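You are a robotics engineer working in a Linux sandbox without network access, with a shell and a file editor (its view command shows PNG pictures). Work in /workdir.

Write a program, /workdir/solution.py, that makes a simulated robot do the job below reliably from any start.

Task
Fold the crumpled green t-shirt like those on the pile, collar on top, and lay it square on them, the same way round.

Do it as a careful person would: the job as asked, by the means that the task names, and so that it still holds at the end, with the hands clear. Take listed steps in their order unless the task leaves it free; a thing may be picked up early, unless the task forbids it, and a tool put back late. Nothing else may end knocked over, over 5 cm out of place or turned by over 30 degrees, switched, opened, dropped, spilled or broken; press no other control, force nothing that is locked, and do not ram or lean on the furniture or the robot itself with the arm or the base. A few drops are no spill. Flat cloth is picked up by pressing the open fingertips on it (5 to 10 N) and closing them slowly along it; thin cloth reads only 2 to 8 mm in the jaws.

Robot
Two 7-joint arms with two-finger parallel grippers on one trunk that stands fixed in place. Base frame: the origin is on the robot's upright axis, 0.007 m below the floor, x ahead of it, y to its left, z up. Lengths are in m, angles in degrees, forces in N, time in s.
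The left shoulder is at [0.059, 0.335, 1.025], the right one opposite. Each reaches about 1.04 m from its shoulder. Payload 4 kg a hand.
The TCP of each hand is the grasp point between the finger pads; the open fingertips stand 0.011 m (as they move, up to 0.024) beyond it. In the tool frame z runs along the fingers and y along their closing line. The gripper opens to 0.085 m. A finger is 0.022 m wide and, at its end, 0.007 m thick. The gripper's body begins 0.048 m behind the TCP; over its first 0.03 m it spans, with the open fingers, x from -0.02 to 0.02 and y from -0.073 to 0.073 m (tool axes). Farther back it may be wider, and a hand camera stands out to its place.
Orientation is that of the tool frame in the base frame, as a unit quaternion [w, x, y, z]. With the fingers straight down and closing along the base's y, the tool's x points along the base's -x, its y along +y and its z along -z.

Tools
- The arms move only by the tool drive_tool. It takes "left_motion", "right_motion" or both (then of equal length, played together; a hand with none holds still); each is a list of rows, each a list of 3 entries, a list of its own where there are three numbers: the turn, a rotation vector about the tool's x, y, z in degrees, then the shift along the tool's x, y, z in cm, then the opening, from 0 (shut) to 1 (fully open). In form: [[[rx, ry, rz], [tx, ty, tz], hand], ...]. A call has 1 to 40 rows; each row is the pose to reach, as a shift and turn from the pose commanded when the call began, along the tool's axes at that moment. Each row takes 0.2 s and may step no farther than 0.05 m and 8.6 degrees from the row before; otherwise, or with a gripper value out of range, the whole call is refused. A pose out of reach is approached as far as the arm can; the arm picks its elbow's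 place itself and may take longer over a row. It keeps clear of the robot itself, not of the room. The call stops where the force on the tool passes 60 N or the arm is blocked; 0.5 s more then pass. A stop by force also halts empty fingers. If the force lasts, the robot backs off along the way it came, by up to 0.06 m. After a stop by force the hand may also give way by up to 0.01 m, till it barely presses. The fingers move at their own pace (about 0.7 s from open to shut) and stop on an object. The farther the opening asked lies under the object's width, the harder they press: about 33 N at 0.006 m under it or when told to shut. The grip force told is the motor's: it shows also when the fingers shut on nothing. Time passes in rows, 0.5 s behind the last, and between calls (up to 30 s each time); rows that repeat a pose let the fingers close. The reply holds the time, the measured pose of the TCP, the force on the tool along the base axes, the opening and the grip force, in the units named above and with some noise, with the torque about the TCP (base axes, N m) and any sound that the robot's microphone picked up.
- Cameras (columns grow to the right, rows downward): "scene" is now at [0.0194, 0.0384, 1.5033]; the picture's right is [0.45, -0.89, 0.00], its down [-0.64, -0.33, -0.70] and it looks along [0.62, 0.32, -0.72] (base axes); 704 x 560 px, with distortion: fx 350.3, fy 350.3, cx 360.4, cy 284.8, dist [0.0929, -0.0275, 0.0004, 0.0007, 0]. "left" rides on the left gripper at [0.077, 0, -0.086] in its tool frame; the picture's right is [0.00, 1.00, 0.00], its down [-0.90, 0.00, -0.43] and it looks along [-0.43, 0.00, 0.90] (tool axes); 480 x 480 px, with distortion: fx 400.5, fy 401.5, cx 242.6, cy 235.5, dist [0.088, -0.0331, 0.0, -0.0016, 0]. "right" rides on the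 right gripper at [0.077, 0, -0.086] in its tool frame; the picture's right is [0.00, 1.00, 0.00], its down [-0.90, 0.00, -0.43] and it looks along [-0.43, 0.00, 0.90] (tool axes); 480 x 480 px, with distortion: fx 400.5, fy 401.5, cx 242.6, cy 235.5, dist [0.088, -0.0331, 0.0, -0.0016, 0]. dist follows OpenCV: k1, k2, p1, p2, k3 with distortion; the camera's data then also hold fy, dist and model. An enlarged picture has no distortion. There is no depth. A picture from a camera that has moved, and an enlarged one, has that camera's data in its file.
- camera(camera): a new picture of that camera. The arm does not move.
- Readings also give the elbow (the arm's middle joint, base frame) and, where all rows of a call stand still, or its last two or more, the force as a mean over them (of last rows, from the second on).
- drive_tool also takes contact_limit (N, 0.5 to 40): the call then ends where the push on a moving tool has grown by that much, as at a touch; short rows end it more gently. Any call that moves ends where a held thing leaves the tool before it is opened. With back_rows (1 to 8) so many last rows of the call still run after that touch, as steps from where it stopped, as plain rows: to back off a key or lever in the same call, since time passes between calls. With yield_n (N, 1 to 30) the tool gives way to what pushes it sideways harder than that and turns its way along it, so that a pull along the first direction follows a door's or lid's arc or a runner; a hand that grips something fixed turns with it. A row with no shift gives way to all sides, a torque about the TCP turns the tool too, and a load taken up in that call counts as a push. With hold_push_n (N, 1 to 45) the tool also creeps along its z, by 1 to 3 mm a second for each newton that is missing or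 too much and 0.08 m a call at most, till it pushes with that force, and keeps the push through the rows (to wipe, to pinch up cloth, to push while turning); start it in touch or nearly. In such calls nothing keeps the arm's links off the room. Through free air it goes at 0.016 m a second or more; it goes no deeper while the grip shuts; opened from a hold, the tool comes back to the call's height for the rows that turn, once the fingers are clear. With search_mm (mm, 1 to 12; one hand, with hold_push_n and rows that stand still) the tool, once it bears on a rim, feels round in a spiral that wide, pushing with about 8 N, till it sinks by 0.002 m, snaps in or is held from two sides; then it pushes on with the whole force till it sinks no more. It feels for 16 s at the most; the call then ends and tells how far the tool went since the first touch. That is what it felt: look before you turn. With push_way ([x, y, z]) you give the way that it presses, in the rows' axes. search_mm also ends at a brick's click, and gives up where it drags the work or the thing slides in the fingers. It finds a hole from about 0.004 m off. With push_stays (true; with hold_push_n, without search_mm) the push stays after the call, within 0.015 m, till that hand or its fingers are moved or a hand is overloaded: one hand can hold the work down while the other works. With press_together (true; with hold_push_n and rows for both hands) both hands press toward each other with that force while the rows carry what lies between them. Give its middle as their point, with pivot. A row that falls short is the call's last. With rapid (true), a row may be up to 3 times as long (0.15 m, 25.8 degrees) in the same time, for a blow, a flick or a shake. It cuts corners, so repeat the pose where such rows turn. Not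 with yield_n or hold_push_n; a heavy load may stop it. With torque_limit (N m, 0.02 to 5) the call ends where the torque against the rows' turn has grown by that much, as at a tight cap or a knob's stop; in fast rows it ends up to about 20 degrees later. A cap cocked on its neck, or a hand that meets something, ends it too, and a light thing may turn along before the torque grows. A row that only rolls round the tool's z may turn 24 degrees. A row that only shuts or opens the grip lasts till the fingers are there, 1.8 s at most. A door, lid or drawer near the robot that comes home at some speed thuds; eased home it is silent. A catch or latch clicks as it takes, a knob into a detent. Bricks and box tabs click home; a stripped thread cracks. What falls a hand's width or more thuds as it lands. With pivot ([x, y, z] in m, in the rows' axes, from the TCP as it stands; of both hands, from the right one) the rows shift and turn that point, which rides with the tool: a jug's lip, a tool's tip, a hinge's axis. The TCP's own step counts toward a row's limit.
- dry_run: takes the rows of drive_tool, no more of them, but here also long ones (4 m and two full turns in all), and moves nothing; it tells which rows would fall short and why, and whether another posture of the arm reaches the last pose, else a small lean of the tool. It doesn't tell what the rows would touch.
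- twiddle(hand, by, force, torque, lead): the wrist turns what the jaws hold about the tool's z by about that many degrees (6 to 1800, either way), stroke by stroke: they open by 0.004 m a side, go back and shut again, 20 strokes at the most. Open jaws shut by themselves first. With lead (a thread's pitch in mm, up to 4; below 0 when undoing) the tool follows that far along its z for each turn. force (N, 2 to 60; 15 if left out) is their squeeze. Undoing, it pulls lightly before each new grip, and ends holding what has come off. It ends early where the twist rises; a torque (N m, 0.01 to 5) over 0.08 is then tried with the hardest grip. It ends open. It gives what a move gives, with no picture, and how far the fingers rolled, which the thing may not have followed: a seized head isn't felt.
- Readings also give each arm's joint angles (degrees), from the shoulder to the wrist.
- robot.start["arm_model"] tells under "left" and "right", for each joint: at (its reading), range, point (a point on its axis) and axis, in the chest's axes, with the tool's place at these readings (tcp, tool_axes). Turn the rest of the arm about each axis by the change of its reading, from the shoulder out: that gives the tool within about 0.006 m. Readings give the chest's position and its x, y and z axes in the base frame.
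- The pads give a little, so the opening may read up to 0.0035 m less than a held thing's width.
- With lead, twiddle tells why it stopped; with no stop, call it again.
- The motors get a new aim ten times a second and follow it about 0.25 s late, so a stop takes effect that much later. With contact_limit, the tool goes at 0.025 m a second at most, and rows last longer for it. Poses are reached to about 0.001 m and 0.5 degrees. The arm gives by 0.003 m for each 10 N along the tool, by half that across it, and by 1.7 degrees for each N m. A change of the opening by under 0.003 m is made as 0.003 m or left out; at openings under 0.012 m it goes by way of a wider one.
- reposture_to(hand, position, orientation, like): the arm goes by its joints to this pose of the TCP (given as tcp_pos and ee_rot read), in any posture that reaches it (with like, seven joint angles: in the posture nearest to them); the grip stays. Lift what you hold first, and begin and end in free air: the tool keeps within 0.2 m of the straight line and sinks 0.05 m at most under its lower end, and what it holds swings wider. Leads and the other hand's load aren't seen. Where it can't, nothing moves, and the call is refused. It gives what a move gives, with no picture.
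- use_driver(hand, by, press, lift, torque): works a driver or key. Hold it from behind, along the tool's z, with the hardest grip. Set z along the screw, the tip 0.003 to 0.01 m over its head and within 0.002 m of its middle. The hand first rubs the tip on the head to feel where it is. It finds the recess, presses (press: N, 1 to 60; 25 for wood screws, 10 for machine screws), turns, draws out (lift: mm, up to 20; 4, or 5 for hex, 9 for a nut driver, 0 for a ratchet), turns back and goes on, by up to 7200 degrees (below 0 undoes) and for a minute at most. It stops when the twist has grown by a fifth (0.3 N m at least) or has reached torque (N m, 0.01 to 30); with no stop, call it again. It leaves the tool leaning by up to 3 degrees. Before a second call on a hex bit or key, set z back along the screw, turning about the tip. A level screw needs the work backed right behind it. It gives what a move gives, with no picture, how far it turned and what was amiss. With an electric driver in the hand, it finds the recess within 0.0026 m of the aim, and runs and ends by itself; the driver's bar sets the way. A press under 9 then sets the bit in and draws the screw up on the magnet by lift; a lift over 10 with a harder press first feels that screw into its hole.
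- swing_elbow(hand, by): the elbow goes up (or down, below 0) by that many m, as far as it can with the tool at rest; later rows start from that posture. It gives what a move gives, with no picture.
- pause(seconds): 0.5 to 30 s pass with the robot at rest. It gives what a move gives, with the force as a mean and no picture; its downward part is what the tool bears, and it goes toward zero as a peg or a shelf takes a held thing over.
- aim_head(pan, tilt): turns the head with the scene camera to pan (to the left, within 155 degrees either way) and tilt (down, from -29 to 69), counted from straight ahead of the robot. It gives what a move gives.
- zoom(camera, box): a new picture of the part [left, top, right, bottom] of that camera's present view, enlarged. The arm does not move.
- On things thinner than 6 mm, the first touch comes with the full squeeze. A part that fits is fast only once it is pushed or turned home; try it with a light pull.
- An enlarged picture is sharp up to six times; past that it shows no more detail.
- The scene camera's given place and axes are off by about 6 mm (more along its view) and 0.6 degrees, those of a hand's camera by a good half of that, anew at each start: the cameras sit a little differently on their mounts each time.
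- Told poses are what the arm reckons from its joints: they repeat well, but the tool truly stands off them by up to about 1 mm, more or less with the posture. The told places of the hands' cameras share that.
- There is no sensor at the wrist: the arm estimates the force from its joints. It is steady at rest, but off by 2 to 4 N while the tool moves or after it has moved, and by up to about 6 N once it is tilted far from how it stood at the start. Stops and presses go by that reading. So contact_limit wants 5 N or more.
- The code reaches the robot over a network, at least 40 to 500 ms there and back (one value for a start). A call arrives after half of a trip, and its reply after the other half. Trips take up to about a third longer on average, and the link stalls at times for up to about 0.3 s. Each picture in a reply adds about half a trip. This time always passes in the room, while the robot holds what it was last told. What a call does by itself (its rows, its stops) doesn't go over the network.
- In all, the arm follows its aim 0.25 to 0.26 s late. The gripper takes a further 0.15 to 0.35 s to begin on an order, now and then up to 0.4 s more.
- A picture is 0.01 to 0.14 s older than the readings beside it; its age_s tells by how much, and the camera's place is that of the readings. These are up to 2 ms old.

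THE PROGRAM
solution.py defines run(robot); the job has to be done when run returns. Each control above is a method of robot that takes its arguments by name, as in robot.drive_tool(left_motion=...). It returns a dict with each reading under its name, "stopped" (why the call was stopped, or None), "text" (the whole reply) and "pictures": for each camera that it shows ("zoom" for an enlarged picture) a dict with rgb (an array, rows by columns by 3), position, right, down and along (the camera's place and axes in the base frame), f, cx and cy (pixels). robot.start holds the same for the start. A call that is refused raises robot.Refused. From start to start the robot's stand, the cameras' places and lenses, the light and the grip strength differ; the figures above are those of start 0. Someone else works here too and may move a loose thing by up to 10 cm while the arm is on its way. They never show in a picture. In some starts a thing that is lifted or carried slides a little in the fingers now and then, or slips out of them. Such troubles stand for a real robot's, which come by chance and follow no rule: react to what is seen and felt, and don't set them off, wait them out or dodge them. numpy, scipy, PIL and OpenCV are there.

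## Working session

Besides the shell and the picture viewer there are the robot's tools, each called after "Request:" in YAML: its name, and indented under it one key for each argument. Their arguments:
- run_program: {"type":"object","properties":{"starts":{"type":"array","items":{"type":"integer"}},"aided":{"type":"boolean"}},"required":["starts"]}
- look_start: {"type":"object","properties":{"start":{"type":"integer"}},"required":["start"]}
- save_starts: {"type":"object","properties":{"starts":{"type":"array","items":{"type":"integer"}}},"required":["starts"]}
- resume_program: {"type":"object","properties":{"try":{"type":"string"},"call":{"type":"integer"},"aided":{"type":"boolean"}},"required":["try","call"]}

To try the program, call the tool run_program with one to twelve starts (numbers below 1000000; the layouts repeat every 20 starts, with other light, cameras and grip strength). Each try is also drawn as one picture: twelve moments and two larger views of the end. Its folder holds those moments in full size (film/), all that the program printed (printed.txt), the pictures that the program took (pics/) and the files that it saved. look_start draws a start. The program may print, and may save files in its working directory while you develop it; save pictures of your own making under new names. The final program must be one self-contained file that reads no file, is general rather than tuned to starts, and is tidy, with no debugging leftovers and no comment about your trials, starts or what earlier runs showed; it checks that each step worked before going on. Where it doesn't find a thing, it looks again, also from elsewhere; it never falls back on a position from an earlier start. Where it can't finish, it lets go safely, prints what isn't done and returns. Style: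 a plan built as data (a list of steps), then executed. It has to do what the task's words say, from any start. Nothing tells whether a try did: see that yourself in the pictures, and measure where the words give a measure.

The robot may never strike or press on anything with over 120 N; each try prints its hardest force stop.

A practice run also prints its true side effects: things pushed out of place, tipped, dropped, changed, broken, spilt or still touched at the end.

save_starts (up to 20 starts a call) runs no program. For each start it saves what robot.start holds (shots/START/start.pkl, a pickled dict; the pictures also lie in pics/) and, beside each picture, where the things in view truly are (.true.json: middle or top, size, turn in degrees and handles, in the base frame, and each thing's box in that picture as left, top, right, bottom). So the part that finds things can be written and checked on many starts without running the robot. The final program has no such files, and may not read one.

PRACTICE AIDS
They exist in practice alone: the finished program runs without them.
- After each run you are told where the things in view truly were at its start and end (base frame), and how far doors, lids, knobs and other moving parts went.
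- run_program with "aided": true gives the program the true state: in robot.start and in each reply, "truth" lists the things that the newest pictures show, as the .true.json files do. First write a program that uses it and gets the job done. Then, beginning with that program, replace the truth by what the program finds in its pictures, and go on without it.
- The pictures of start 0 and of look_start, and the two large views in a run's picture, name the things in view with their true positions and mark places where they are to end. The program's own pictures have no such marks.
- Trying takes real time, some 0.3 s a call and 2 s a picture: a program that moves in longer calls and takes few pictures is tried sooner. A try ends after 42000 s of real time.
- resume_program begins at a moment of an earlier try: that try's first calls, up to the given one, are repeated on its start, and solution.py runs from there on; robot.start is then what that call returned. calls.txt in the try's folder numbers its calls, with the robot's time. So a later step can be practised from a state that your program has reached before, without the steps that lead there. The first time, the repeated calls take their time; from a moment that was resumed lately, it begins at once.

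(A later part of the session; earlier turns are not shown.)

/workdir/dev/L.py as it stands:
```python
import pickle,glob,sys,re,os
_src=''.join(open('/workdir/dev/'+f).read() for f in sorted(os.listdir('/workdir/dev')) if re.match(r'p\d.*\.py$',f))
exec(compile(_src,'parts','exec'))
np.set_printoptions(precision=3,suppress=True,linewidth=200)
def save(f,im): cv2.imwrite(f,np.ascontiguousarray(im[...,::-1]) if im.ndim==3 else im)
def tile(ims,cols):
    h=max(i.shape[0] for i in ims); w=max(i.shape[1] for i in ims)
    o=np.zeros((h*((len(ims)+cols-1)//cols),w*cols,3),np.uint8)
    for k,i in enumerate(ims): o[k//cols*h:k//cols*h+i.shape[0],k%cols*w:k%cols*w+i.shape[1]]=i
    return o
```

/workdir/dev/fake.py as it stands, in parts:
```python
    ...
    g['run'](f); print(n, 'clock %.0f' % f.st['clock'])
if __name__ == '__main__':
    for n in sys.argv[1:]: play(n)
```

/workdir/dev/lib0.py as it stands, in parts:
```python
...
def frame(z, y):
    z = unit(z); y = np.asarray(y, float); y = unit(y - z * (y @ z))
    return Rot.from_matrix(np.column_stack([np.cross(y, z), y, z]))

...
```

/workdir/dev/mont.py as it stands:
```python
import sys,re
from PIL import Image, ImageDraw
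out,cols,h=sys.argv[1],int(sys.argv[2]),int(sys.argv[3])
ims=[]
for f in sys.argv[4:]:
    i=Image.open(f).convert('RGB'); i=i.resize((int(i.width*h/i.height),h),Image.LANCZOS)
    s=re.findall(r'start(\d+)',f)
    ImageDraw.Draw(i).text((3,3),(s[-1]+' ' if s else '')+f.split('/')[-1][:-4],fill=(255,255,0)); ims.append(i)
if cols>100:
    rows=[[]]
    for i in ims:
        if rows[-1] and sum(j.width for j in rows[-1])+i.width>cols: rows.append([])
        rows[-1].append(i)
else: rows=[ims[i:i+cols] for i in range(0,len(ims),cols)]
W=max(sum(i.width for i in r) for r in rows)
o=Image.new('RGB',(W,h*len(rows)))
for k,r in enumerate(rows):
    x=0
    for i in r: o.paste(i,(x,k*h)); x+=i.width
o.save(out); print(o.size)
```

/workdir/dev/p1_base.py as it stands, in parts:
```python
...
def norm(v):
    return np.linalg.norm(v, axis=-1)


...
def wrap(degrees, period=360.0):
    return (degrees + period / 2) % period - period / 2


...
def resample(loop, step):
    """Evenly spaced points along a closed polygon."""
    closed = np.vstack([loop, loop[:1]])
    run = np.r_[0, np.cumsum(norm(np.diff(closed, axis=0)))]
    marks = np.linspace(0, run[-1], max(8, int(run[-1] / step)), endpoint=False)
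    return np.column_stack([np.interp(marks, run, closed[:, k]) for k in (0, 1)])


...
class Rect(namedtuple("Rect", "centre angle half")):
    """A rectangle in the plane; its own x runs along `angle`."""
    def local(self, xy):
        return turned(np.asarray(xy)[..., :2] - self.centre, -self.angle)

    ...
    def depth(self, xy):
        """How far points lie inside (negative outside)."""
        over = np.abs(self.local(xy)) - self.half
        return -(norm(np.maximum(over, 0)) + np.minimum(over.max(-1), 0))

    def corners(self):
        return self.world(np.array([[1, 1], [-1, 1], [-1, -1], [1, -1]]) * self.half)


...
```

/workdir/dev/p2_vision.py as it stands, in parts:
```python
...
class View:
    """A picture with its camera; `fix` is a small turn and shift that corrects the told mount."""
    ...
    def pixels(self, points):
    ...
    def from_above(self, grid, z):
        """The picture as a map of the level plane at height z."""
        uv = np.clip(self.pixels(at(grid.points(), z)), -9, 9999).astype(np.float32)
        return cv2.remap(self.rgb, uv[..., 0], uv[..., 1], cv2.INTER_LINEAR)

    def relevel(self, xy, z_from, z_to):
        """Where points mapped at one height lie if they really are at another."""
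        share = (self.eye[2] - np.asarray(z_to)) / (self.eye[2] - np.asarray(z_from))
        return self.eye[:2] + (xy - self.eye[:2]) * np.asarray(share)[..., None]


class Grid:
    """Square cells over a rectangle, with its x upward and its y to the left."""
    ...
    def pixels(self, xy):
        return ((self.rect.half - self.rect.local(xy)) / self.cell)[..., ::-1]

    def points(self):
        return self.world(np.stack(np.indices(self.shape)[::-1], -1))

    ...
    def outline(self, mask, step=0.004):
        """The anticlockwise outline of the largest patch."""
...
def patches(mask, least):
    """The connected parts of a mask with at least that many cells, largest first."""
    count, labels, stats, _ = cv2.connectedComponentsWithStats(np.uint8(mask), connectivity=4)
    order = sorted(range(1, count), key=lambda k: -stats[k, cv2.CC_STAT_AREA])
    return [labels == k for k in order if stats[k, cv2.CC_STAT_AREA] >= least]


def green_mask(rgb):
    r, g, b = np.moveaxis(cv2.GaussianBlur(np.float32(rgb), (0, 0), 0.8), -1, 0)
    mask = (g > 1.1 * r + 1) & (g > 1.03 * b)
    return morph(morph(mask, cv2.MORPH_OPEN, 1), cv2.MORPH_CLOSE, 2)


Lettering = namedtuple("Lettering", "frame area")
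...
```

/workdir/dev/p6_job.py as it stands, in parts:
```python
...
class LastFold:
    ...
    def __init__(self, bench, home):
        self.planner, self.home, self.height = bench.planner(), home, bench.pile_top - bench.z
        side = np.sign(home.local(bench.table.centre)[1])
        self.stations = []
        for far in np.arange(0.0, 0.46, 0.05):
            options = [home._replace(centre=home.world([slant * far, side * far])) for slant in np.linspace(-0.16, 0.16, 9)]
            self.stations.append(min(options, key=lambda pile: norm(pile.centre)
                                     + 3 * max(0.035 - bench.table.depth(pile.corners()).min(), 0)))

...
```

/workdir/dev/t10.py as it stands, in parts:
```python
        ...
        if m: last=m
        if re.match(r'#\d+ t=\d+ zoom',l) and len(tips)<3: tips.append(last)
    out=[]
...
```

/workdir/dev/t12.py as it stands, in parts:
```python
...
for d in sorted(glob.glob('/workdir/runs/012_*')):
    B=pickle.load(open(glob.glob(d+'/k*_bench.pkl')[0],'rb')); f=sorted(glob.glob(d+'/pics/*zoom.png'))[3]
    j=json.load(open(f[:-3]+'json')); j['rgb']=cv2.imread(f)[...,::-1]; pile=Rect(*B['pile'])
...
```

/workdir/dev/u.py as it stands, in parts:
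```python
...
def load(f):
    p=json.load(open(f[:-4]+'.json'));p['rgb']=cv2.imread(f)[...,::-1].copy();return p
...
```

View /tmp/a.jpg

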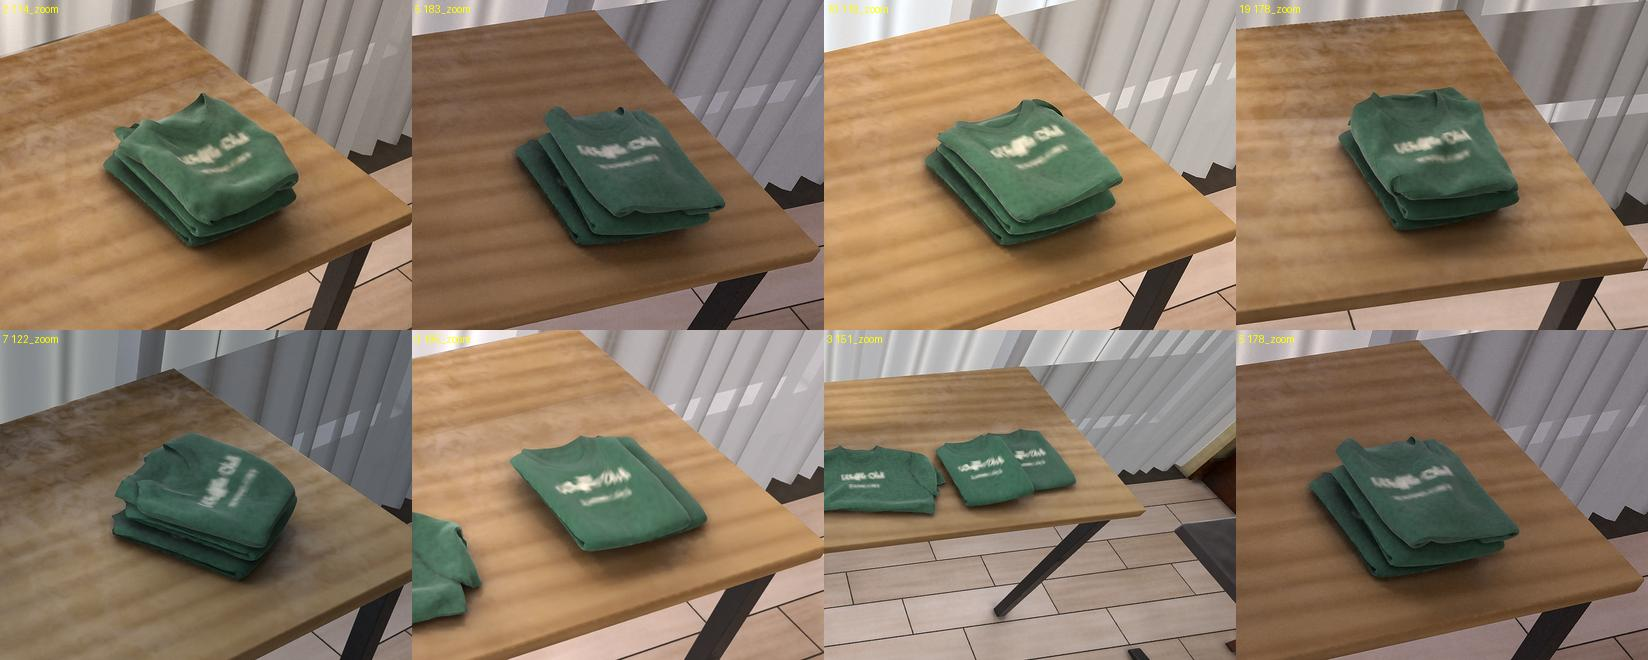

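```bash
cd /workdir/runs; for s in 1 2 10 7 5 13 14 19; do echo "== $s"; grep -m1 "^final" 013_start$s/log.txt | cut -c1-170;  awk '/^STEP fold the sides/{p=1} /^final/{exit} p' 013_start$s/log.txt | grep -E -A2 "^last fold|hold_push" | grep -E "^last|hd " | cut -c1-150; done; python - <<'E'
import pickle,glob
p=pickle.load(open(glob.glob('/workdir/runs/013_start10/k*_final.pkl')[0],'rb')); print(p[3]['shirt'], p[1], p[2])
E
python ../dev/mont.py /tmp/a.jpg 1900 480 $(for s in 1 2 10 7 5 13 14 19; do n=$(ls 013_start$s/d*_final.jpg | head -1); ls 013_start$s/d*_{air,final}.jpg | sort | grep -B1 $n | head -1; done)
```

```text
== 1
final own [[0.105, 0.016], [0.093, -0.104], [0.047, -0.034], [0.006, -0.068], [0.1, -0.004]] 0.029321958245258184
last fold cost 120 grip 87 swing 17 tilt 25 side 1 ('right', 'left') askew [24, 0] leans [14.  6. 27.  0.] [  1.  -0.  31. -55.] [ -4. -18.  11. -43.]
      l [0.635 0.042 0.764] hd -19 ln 27 w 0.0400 F [1.7, -0.3, -0.2] g 0.0 j [33, 47, 6, 97, 7, 10, -18]
      l [0.642 0.039 0.746] hd -19 ln 27 w 0.0061 F [0.4, 0.8, 8.6] g 7.0 j [33, 49, 6, 96, 7, 8, -18]
      r [ 0.785 -0.007  0.746] hd 5 ln 15 w 0.0072 F [-1.1, 1.5, 6.1] g 7.0 j [28, 74, 9, 29, -4, 62, -20]
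== 2
final own [[0.115, 0.04], [0.099, -0.045], [0.019, 0.002], [0.034, -0.043], [0.097, -0.018]] 0.047721949032559885
last fold cost 110 grip 86 swing 16 tilt 25 side 1 ('right', 'left') askew [24, 0] leans [11.  5. 27.  0.] [  0.  -0.  24. -44.] [ -8. -11.   4. -32.]
      l [0.622 0.045 0.754] hd -15 ln 27 w 0.0400 F [0.9, -0.9, 0.1] g 0.0 j [33, 47, 5, 99, 24, 9, -38]
      l [0.63  0.041 0.737] hd -15 ln 27 w 0.0048 F [0.0, -0.2, 7.1] g 10.0 j [34, 50, 6, 98, 23, 7, -38]
      r [0.77  0.005 0.737] hd 9 ln 13 w 0.0052 F [-1.1, 0.2, 5.2] g 34.7 j [30, 75, 14, 28, -10, 65, -16]
== 10
final own [[0.108, 0.019], [0.079, -0.036], [0.016, 0.012], [0.024, -0.057], [0.104, -0.008]] 0.04473100759604687
last fold cost 113 grip 84 swing 12 tilt 25 side 1 ('right', 'left') askew [24, 0] leans [14.  6. 27.  0.] [  0.  -0.  29. -49.] [ -8. -11.   6. -34.]
      l [0.626 0.05  0.772] hd -15 ln 27 w 0.0399 F [1.0, -0.2, 0.2] g 0.0 j [30, 45, 1, 99, 31, 12, -43]
      l [0.633 0.046 0.755] hd -15 ln 28 w 0.0032 F [-0.9, 0.0, 8.7] g 6.7 j [31, 48, 2, 98, 31, 9, -44]
      r [0.784 0.007 0.754] hd 9 ln 15 w 0.0049 F [1.2, 0.7, 6.6] g 32.5 j [29, 75, 10, 26, -5, 65, -17]
== 7
final own [[0.111, 0.042], [0.133, -0.051], [0.058, 0.011], [0.019, -0.045], [0.088, -0.007]] 0.04216080002234013
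last fold cost 107 grip 41 swing 2 tilt 25 side 1 ('left', 'right') askew [0, 0] leans [ 0.  0. 33.  0.] [ 23. -48.  25.  -5.] [-14. -28.  18. -26.]
      l [0.564 0.451 0.751] hd 41 ln 0 w 0.0396 F [-0.3, -0.7, -1.3] g 0.1 j [-2, 47, 19, 92, -20, 44, -12]
      l [0.567 0.452 0.737] hd 41 ln 0 w 0.0068 F [0.2, -0.9, 6.6] g 17.0 j [-2, 49, 18, 92, -20, 43, -12]
      r [0.465 0.364 0.741] hd 41 ln 34 w 0.0060 F [0.1, -1.9, 6.3] g 9.4 j [67, 64, 6, 63, 21, 23, -42]
== 5
final own [[0.104, -0.016], [0.08, -0.025], [0.004, 0.043], [0.027, -0.028], [0.113, 0.005]] 0.04182194475332013
last fold cost 111 grip 46 swing 34 tilt 25 side -1 ('right', 'left') askew [0, 0] leans [ 6.  0. 27.  0.] [  0.   0.  16. -28.] [  0.  25.  27. -14.]
      l [0.586 0.071 0.759] hd -33 ln 27 w 0.0400 F [-0.4, -0.4, 1.7] g 0.1 j [16, 44, -12, 108, 65, 4, -54]
      l [0.59 0.07 0.74] hd -33 ln 27 w 0.0036 F [0.2, 0.4, 7.0] g 37.8 j [22, 46, -3, 108, 64, -2, -55]
      r [ 0.724 -0.015  0.738] hd -32 ln 6 w 0.0059 F [-0.8, -2.4, 6.2] g 29.9 j [32, 76, 26, 26, -20, 76, -55]
== 13
final own [[0.123, 0.035], [0.088, -0.022], [0.017, 0.047], [0.062, -0.013], [0.107, 0.014]] 0.04579999999999995
last fold cost 107 grip 34 swing 36 tilt 25 side -1 ('right', 'left') askew [0, 0] leans [ 0.  0. 27.  0.] [  0.   0.  14. -23.] [  0.  25.  29. -22.]
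      l [0.581 0.029 0.769] hd -32 ln 27 w 0.0403 F [1.2, -0.4, 1.3] g 0.0 j [26, 43, -5, 105, 22, 5, -19]
      l [0.586 0.026 0.751] hd -31 ln 27 w 0.0040 F [1.5, -0.4, 7.6] g 10.6 j [27, 46, -3, 105, 22, 2, -19]
      r [ 0.719 -0.054  0.747] hd -31 ln 0 w 0.0072 F [0.5, -1.0, 6.5] g 17.5 j [25, 74, 15, 26, -14, 80, -50]
== 14
final own [[-0.08, -0.089], [-0.124, -0.009], [0.011, 0.04], [0.075, -0.035], [0.096, 0.018]] 0.054143820653358876
last fold cost 102 grip 43 swing 17 tilt 25 side -1 ('right', 'left') askew [0, 0] leans [ 3.  0. 27.  0.] [  2.   1.  16. -25.] [ -0.  25.  31. -21.]
      l [ 0.58  -0.036  0.772] hd -16 ln 27 w 0.0397 F [-0.1, 0.4, -1.7] g 0.1 j [38, 46, -5, 96, 51, 19, -71]
      l [ 0.586 -0.04   0.757] hd -16 ln 28 w 0.0035 F [-1.1, 1.8, 8.0] g 33.9 j [39, 48, -3, 95, 52, 17, -72]
      r [ 0.732 -0.078  0.754] hd -15 ln 3 w 0.0035 F [-0.2, 1.1, 6.6] g 8.4 j [23, 71, 6, 32, -4, 74, -35]
== 19
final own [[0.12, 0.059], [0.116, -0.054], [0.036, 0.03], [0.017, -0.026], [0.096, 0.007]] 0.04662195065297814
last fold cost 157 grip 79 swing 25 tilt 25 side -1 ('left', 'right') askew [-12, 0] leans [ 9. -2. 33.  0.] [ 19. -14.  24.  28.] [ 38. -25.   8.  39
      l [0.728 0.111 0.771] hd -31 ln 9 w 0.0400 F [-0.1, 0.1, 1.4] g 0.1 j [23, 61, 16, 55, -20, 58, 24]
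      l [0.729 0.112 0.753] hd -31 ln 9 w 0.0060 F [-0.2, 0.8, 6.4] g 20.2 j [23, 62, 16, 55, -20, 56, 24]
      r [0.601 0.156 0.756] hd -18 ln 33 w 0.0040 F [-3.9, -0.7, 5.4] g 40.3 j [74, 73, 51, 55, -20, 54, -65]
{'name': 'green t-shirt', 'centre': [0.618, -0.445, 0.805], 'corners': [[0.727, -0.359, 0.794], [0.528, -0.354, 0.803], [0.51, -0.501, 0.829], [0.73, -0.505, 0.807]], 'top_z': 0.831, 'own_corners': [[0.728, -0.422, 0.792], [0.696, -0.476, 0.79], [0.636, -0.424, 0.79], [0.64, -0.493, 0.807]], 'lies_open': 0.25, 'neck': [0.723, -0.449, 0.797]} (array([ 0.61950996, -0.43517801]), np.float64(-3.280502207298582), array([0.11070749, 0.09174557])) 0.7862689924039531
(1800, 1440)
```

View /tmp/a.jpg

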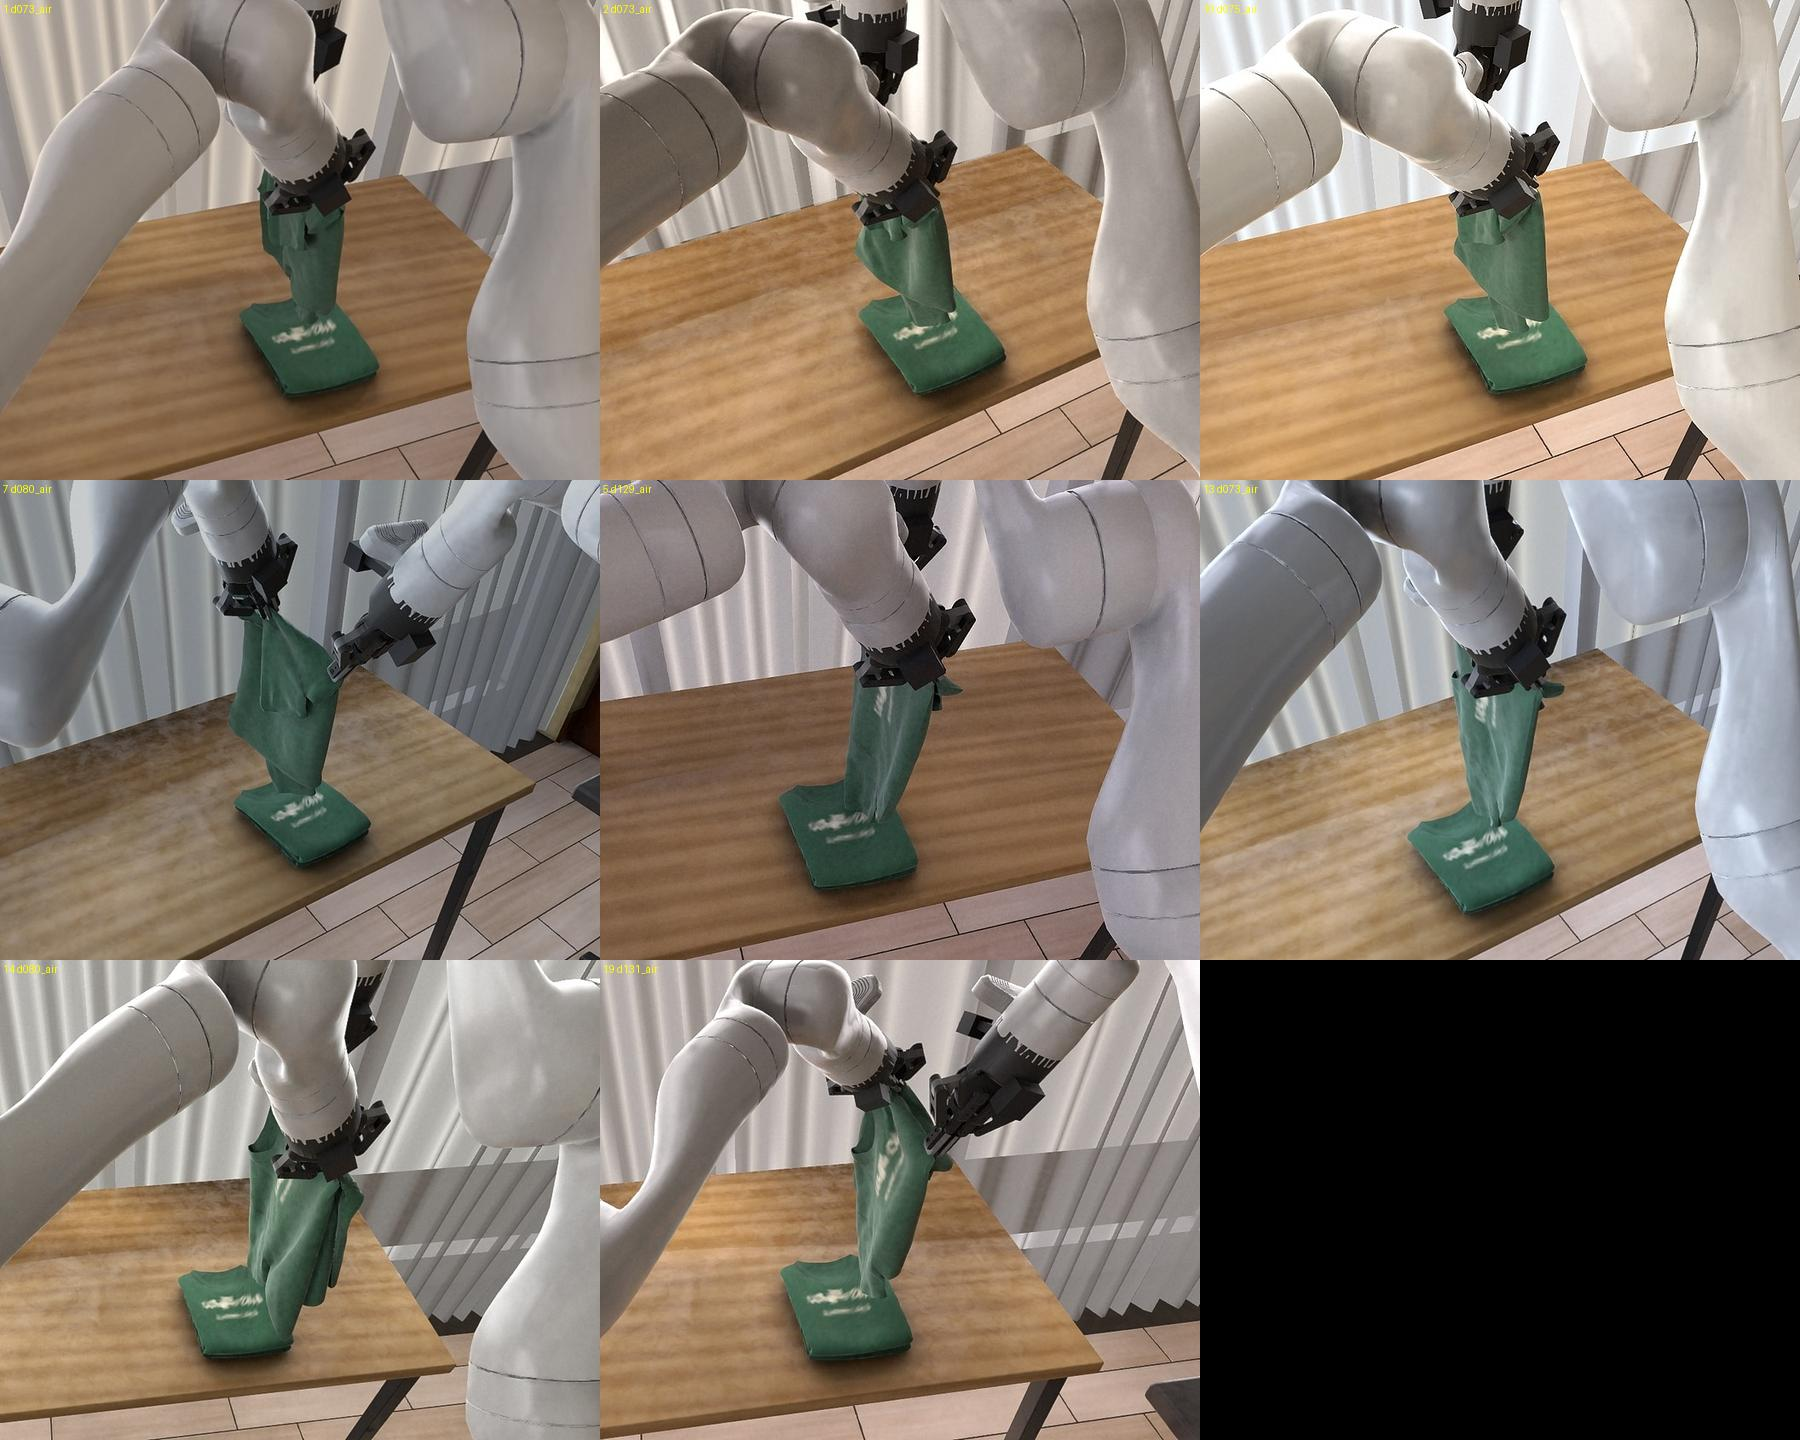

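```bash
cd /workdir/runs; cat > ../dev/pe.py <<'E'
import sys; sys.path.insert(0,'/workdir/dev')
from L import *
array=np.array
for s in sys.argv[2:]:
    out=[]; last=None; load=''
    for l in open(f'/workdir/runs/{sys.argv[1]}_start{s}/log.txt'):
        if l.startswith('final'): load='*'
        if l.startswith('STEP spread'): load=''
        m=re.match(r'pile (Rect.*?\)\)) (Lettering.*\)) (\[\(.*)',l)
        if not m: continue
        seen,let,t=eval(m[1]),eval(m[2]),sorted(eval(m[3]),key=lambda x:-x[0][2])
        if last is not None and norm(seen.centre-last)<.004: continue
        last=seen.centre; T=Rect(np.array(t[0][0][:2]),t[0][1],None); f=lambda v:'%d,%d'%tuple(np.round(1000*v))
        out.append(load+'box %s %+.0f h%s pr %s %+.0f'%(f(T.local(seen.centre)),wrap(seen.angle-T.angle),f(seen.half),f(T.local(let.frame.centre)),wrap(let.frame.angle-T.angle,180)))
    print(s,' | '.join(out[:5]))
E
python ../dev/pe.py 013 1 2 5 10 13 14 19 15 0 3 12 7; for d in 012_start*; do n=$(grep -c hold_push $d/log.txt); if ls $d | grep -q final; then echo $d $(grep -A2 hold_push $d/log.txt | grep -oE " [lr] \[.*w [0-9.]+" | tail -2); fi; done
```

```text
1 box 0,-5 -2 h110,91 pr -7,10 +1 | box 0,-3 -1 h109,89 pr -8,8 +0 | *box 4,-13 -2 h119,111 pr -10,0 +4 | *box -1,-4 -1 h109,89 pr -8,7 +1 | *box 1,6 +3 h108,100 pr -9,11 +2
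2 box -1,-8 -1 h110,92 pr -8,6 +1 | box 0,-7 +1 h111,89 pr -6,3 +1 | *box 10,0 +4 h132,120 pr -15,-11 +7
5 box 0,-7 -2 h111,92 pr -8,7 +1 | box 0,-4 -0 h112,90 pr -6,2 +0 | *box 18,10 +4 h134,125 pr 8,10 +5 | *box 14,11 +5 h138,125 pr 5,8 +5
10 box 0,-6 -2 h110,92 pr -7,8 +1 | box 1,-5 -0 h110,90 pr -6,5 +1 | *box 3,2 +4 h125,125 pr 6,-4 +13
13 box 0,-5 -1 h111,92 pr -7,10 +1 | box 2,-4 +0 h112,90 pr -5,2 +1 | *box 10,7 -0 h121,105 pr 8,10 -14 | *box 2,-5 -0 h112,90 pr -5,3 +1 | *box 5,5 +5 h110,107 pr -5,6 +1
14 box -1,-6 -1 h111,91 pr -9,5 +1 | box -2,-3 -0 h111,90 pr -10,4 +1 | *box 1,1 +1 h143,92 pr -12,-6 -5 | *box -1,-3 -1 h111,90 pr -9,4 +1 | *box 0,1 +1 h110,96 pr -9,6 +1
19 box -3,-5 -1 h111,90 pr -9,6 +0 | box -1,-3 +0 h112,90 pr -7,4 +1 | *box 3,8 +3 h125,115 pr -15,11 +4
15 box 0,-6 -1 h113,91 pr -8,5 +1
0 box 0,-6 -2 h110,92 pr -8,10 +1 | box 2,-27 +1 h105,105 pr -10,10 +1 | box 2,-39 +1 h105,117 pr -7,9 +2 | box 0,-21 +0 h106,98 pr -10,10 +1
3 box 1,-9 -2 h111,93 pr -6,6 +1 | box 6,-33 +0 h107,107 pr -7,5 +2 | box 6,-35 +0 h107,109 pr -7,5 +1 | box 6,-65 +6 h108,159 pr -13,12 +9
12 box 0,-6 -1 h111,93 pr -8,8 +1
7 box 1,-11 -1 h112,95 pr -7,5 +2 | box 1,-11 -2 h113,93 pr -6,1 +1 | *box 9,4 -1 h122,132 pr -19,-9 +5
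```

```bash
cd /workdir/dev; cat > t14.py <<'E'
from L import *
ims=[]
for f in sorted(glob.glob('/workdir/runs/013*/k*_final.pkl')):
    pic,pile,top,tr=pickle.load(open(f,'rb')); pile=Rect(*pile); v=View(pic); g=Grid(pile._replace(half=pile.half+.045),.0007)
    im=v.from_above(g,top+.015); G=im[...,1].astype(float); G=G/np.median(G[green_mask(im)])
    o=np.uint8(np.clip((G-.4)*255,0,255))[...,None].repeat(3,-1).copy()
    t=sorted(tr['pile'],key=lambda x:-x[0][2])[0]; T=Rect(np.array(t[0][:2]),t[1],np.array([.1145,.0945]))
    for p in resample(T.corners(),.01): cv2.circle(o,tuple(int(x) for x in g.pixels(p)),1,(255,255,0),-1)
    for p in tr['shirt']['corners']+[tr['shirt']['neck']]: cv2.circle(o,tuple(int(x) for x in g.pixels(np.array(p))),3,(255,0,0),-1)
    n=f.split('start')[1].split('/')[0]; cv2.putText(o,n,(5,25),0,.8,(255,0,0),2); ims.append(o); print(n,pile.local(v.eye),round(v.eye[2]-top,2),end='; ')
save('/tmp/a.jpg',tile(ims,4))
E
python t14.py
```

```text
1 [-0.002 -0.003] 0.44; 10 [-0.001 -0.001] 0.45; 13 [-0.002 -0.003] 0.44; 14 [-0.001 -0.   ] 0.45; 19 [0.    0.002] 0.45; 2 [-0.004 -0.001] 0.44; 5 [ 0.001 -0.001] 0.45; 7 [-0.035  0.067] 0.44; 
```

View /tmp/a.jpg

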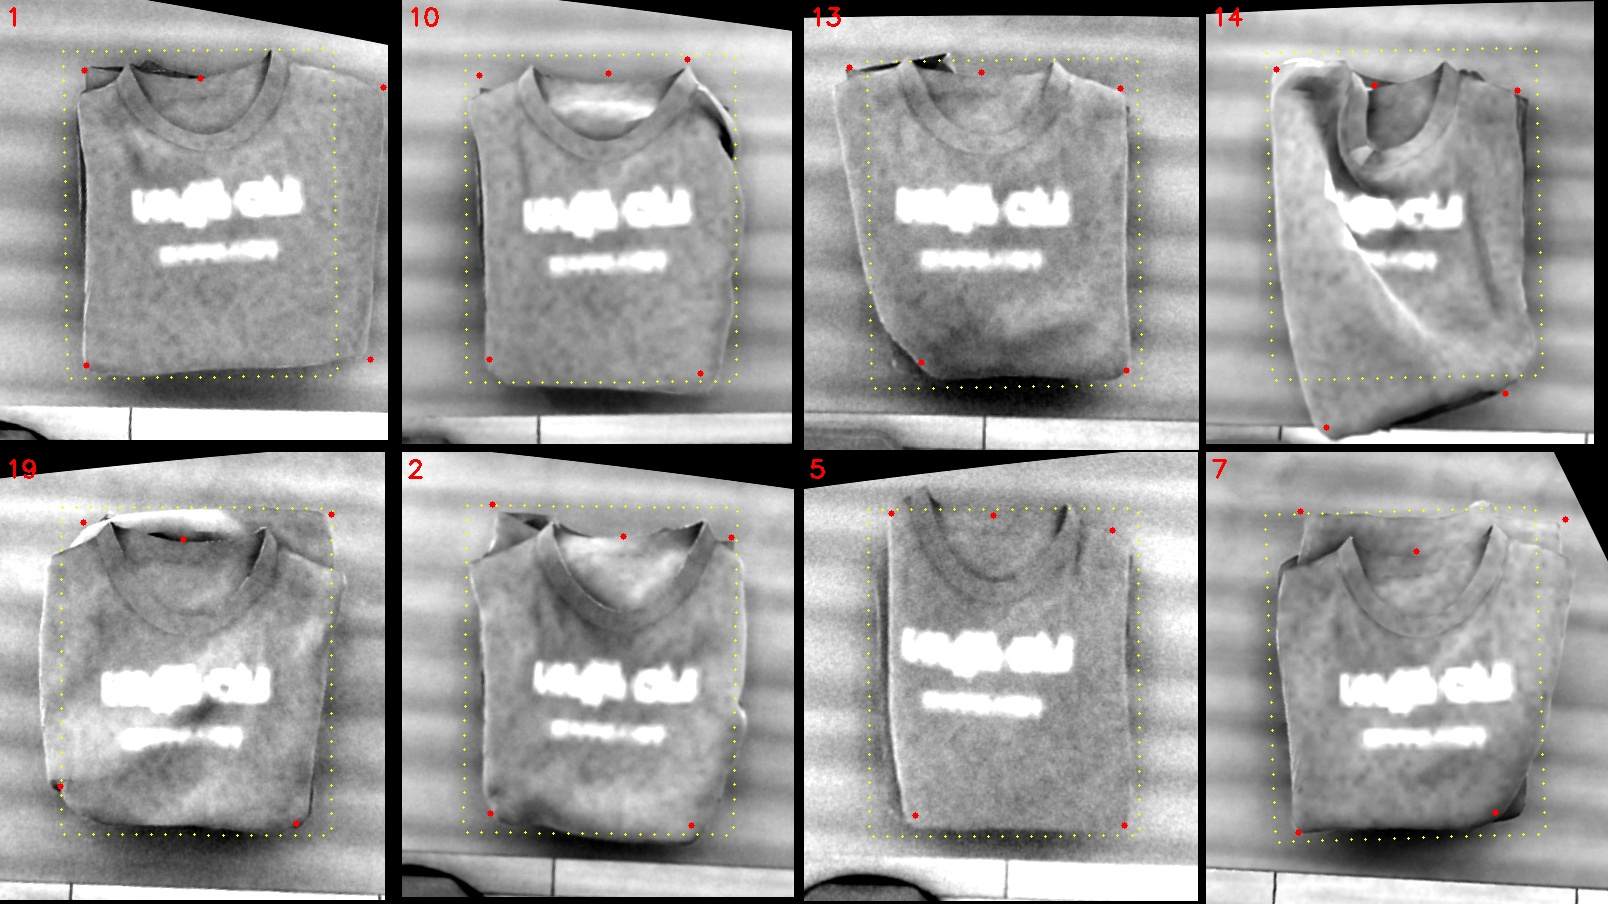

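```bash
cd /workdir/dev; cat > t15.py <<'E'
from L import *
import json
array=np.array
def pile_looks(pat):
  for d in sorted(glob.glob('/workdir/runs/'+pat)):
    B=pickle.load(open(glob.glob(d+'/k*_bench.pkl')[0],'rb')); Z=sorted(glob.glob(d+'/pics/*_zoom.png')); k=-1; load=0; last=None
    for l in open(d+'/log.txt'):
        if re.match(r'#\d+ t=\d+ zoom',l): k+=1
        if l.startswith('final'): load=.03
        if l.startswith('#') and 'hold_push' in l: load=0
        m=re.match(r'pile (Rect.*?\)\)) (Lettering.*\)) (\[\(.*)',l)
        if not m: continue
        t=sorted(eval(m[3]),key=lambda x:-x[0][2])
        if last is not None and norm(np.subtract(t[0][0],last[0]))<.004 and last[1]==load: continue
        last=t[0][0],load; pic=json.load(open(Z[k][:-3]+'json')); pic['rgb']=cv2.imread(Z[k])[...,::-1]
        yield d.split('start')[1],B,View(pic,B['fix']),load,t
def fit2(view,grid,mask,z,top,pile):
    loop=grid.outline(mask,.003)
    def misfit(x):
        edges=view.relevel(loop[:,None],top,np.linspace(z+.008,x[3],12))
        return Rect(x[:2],100*x[2],pile.half).depth(edges).max(1)
    r=optimize.least_squares(misfit,np.r_[view.relevel(loop.mean(0),top,(z+top)/2),pile.angle/100,top-.01],loss='cauchy',f_scale=.003); x=r.x
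    return Rect(x[:2],100*x[2],pile.half),x[3]-top,np.percentile(np.abs(r.fun),[50,80]),r.fun.min()
if __name__=='__main__':
  for n,B,v,load,t in pile_looks('013*'):
    T=Rect(array(t[0][0][:2]),t[0][1],None); top=B['pile_top']+load; g=Grid(Rect(T.centre,0.,np.full(2,.26)),.0015); im=v.from_above(g,top)
    mask=min(patches(green_mask(im),.02/g.cell**2),key=lambda p:norm(g.points()[p].mean(0)-T.centre))
    r,h,e,o=fit2(v,g,mask,B['z'],top,Rect(*B['pile'])); f=lambda v:' '.join('%3d'%x for x in np.round(1000*np.ravel(v)))
    print('%2s'%n,'*' if load else ' ',f(T.local(r.centre)),'%+.0f'%wrap(r.angle-T.angle),'| low',f(T.local(array(t[1][0]))),'%+.0f'%(t[1][1]-t[0][1]),'| h',f(h),'res',f(e),f(o))
E
python t15.py | paste - -
```

```text
 0     1 -10 -2 | low  11  -8 -3 | h -25 res   2   4  -7	 0    10 -19 +1 | low  22 -61 +0 | h   2 res   1  21  -5
 0    10 -20 +1 | low  23 -71 +1 | h  12 res   2  22 -10	 0    10 -20 +1 | low  25 -85 +0 | h  24 res   2  26 -16
 0     8 -20 +1 | low  18 -48 +0 | h -12 res   1  15  -3	 1     2  -9 -2 | low  11  -8 -3 | h -26 res   2   4  -8
 1     5 -10 -1 | low  11  -8 -3 | h -31 res   1   3 -11	 1 *   3 -12 -2 | low  11  -9 -3 | h  -8 res   2  15  -6
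 1     5 -11 -1 | low  11  -9 -3 | h -31 res   1   3 -11	 1     6   7 +2 | low  15  11 +3 | h  -9 res   2  16  -4
10     4 -12 -2 | low  10  -9 -3 | h -25 res   2   4  -7	10     6 -11 -1 | low  12  -9 -3 | h -31 res   2   3 -10
10 *   9   7 +3 | low  15  13 +3 | h   1 res   3  21  -4	12     4 -13 -1 | low  11  -8 -3 | h -25 res   2   5  -7
13     5 -12 -1 | low  10  -8 -3 | h -25 res   2   4  -7	13     6  -8 -1 | low  10  -8 -2 | h -29 res   2   6 -10
13 *   7  -3 -0 | low  10  -7 -3 | h -34 res   3  11 -17	13     6  -9 -1 | low  10  -7 -3 | h -29 res   3   5  -9
13    11  13 +4 | low  16  22 +4 | h   0 res   2  23  -4	14     2 -12 -1 | low  10  -8 -3 | h -28 res   1   3  -9
14     6 -10 -0 | low  11  -7 -3 | h -36 res   2   3 -10	14 *  12 -10 +1 | low  11  -8 -3 | h -47 res   3  24 -43
14     4 -10 -1 | low  11  -8 -3 | h -31 res   2   3 -11	14     4  -5 -1 | low  14   4 +0 | h -23 res   3   7  -8
15     5 -12 -1 | low  10  -8 -2 | h -28 res   1   3 -10	19     3 -10 -1 | low  10  -8 -3 | h -27 res   1   3  -8
19     4  -7 +0 | low  10  -7 -3 | h -29 res   2   3  -9	19 *   5   5 -3 | low  15  21 +4 | h -15 res   4   9 -19
 2     3 -14 -1 | low  10  -8 -2 | h -25 res   2   4  -8	 2     4 -11 -1 | low  10 -14 -3 | h -30 res   2   5 -10
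 2 *   8   3 +4 | low  17  12 +3 | h   7 res   3  22  -5	 3     4 -14 -2 | low  10  -8 -3 | h -24 res   2   5  -7
 3    13 -25 +1 | low  22 -62 +1 | h   2 res   1  22  -5	 3     6 -10 +2 | low  34 -141 +1 | h -24 res  11 110 -126
 5     4 -13 -2 | low  11  -7 -3 | h -25 res   2   4  -8	 5     5  -6 -2 | low  10  -8 -3 | h -29 res   2   6 -10
 5 *   8  17 +5 | low  17  24 +5 | h  -4 res   2  20 -10	 5 *   7  16 +5 | low  13  24 +5 | h  -4 res   2  20  -9
 7     4 -18 -1 | low  11  -7 -2 | h -24 res   2   5  -6	 7     4 -17 -2 | low  12  -5 -3 | h -29 res   1   4  -9
 7 *  -4  -2 -12 | low   9  15 +0 | h  -5 res   9  19 -30	
```

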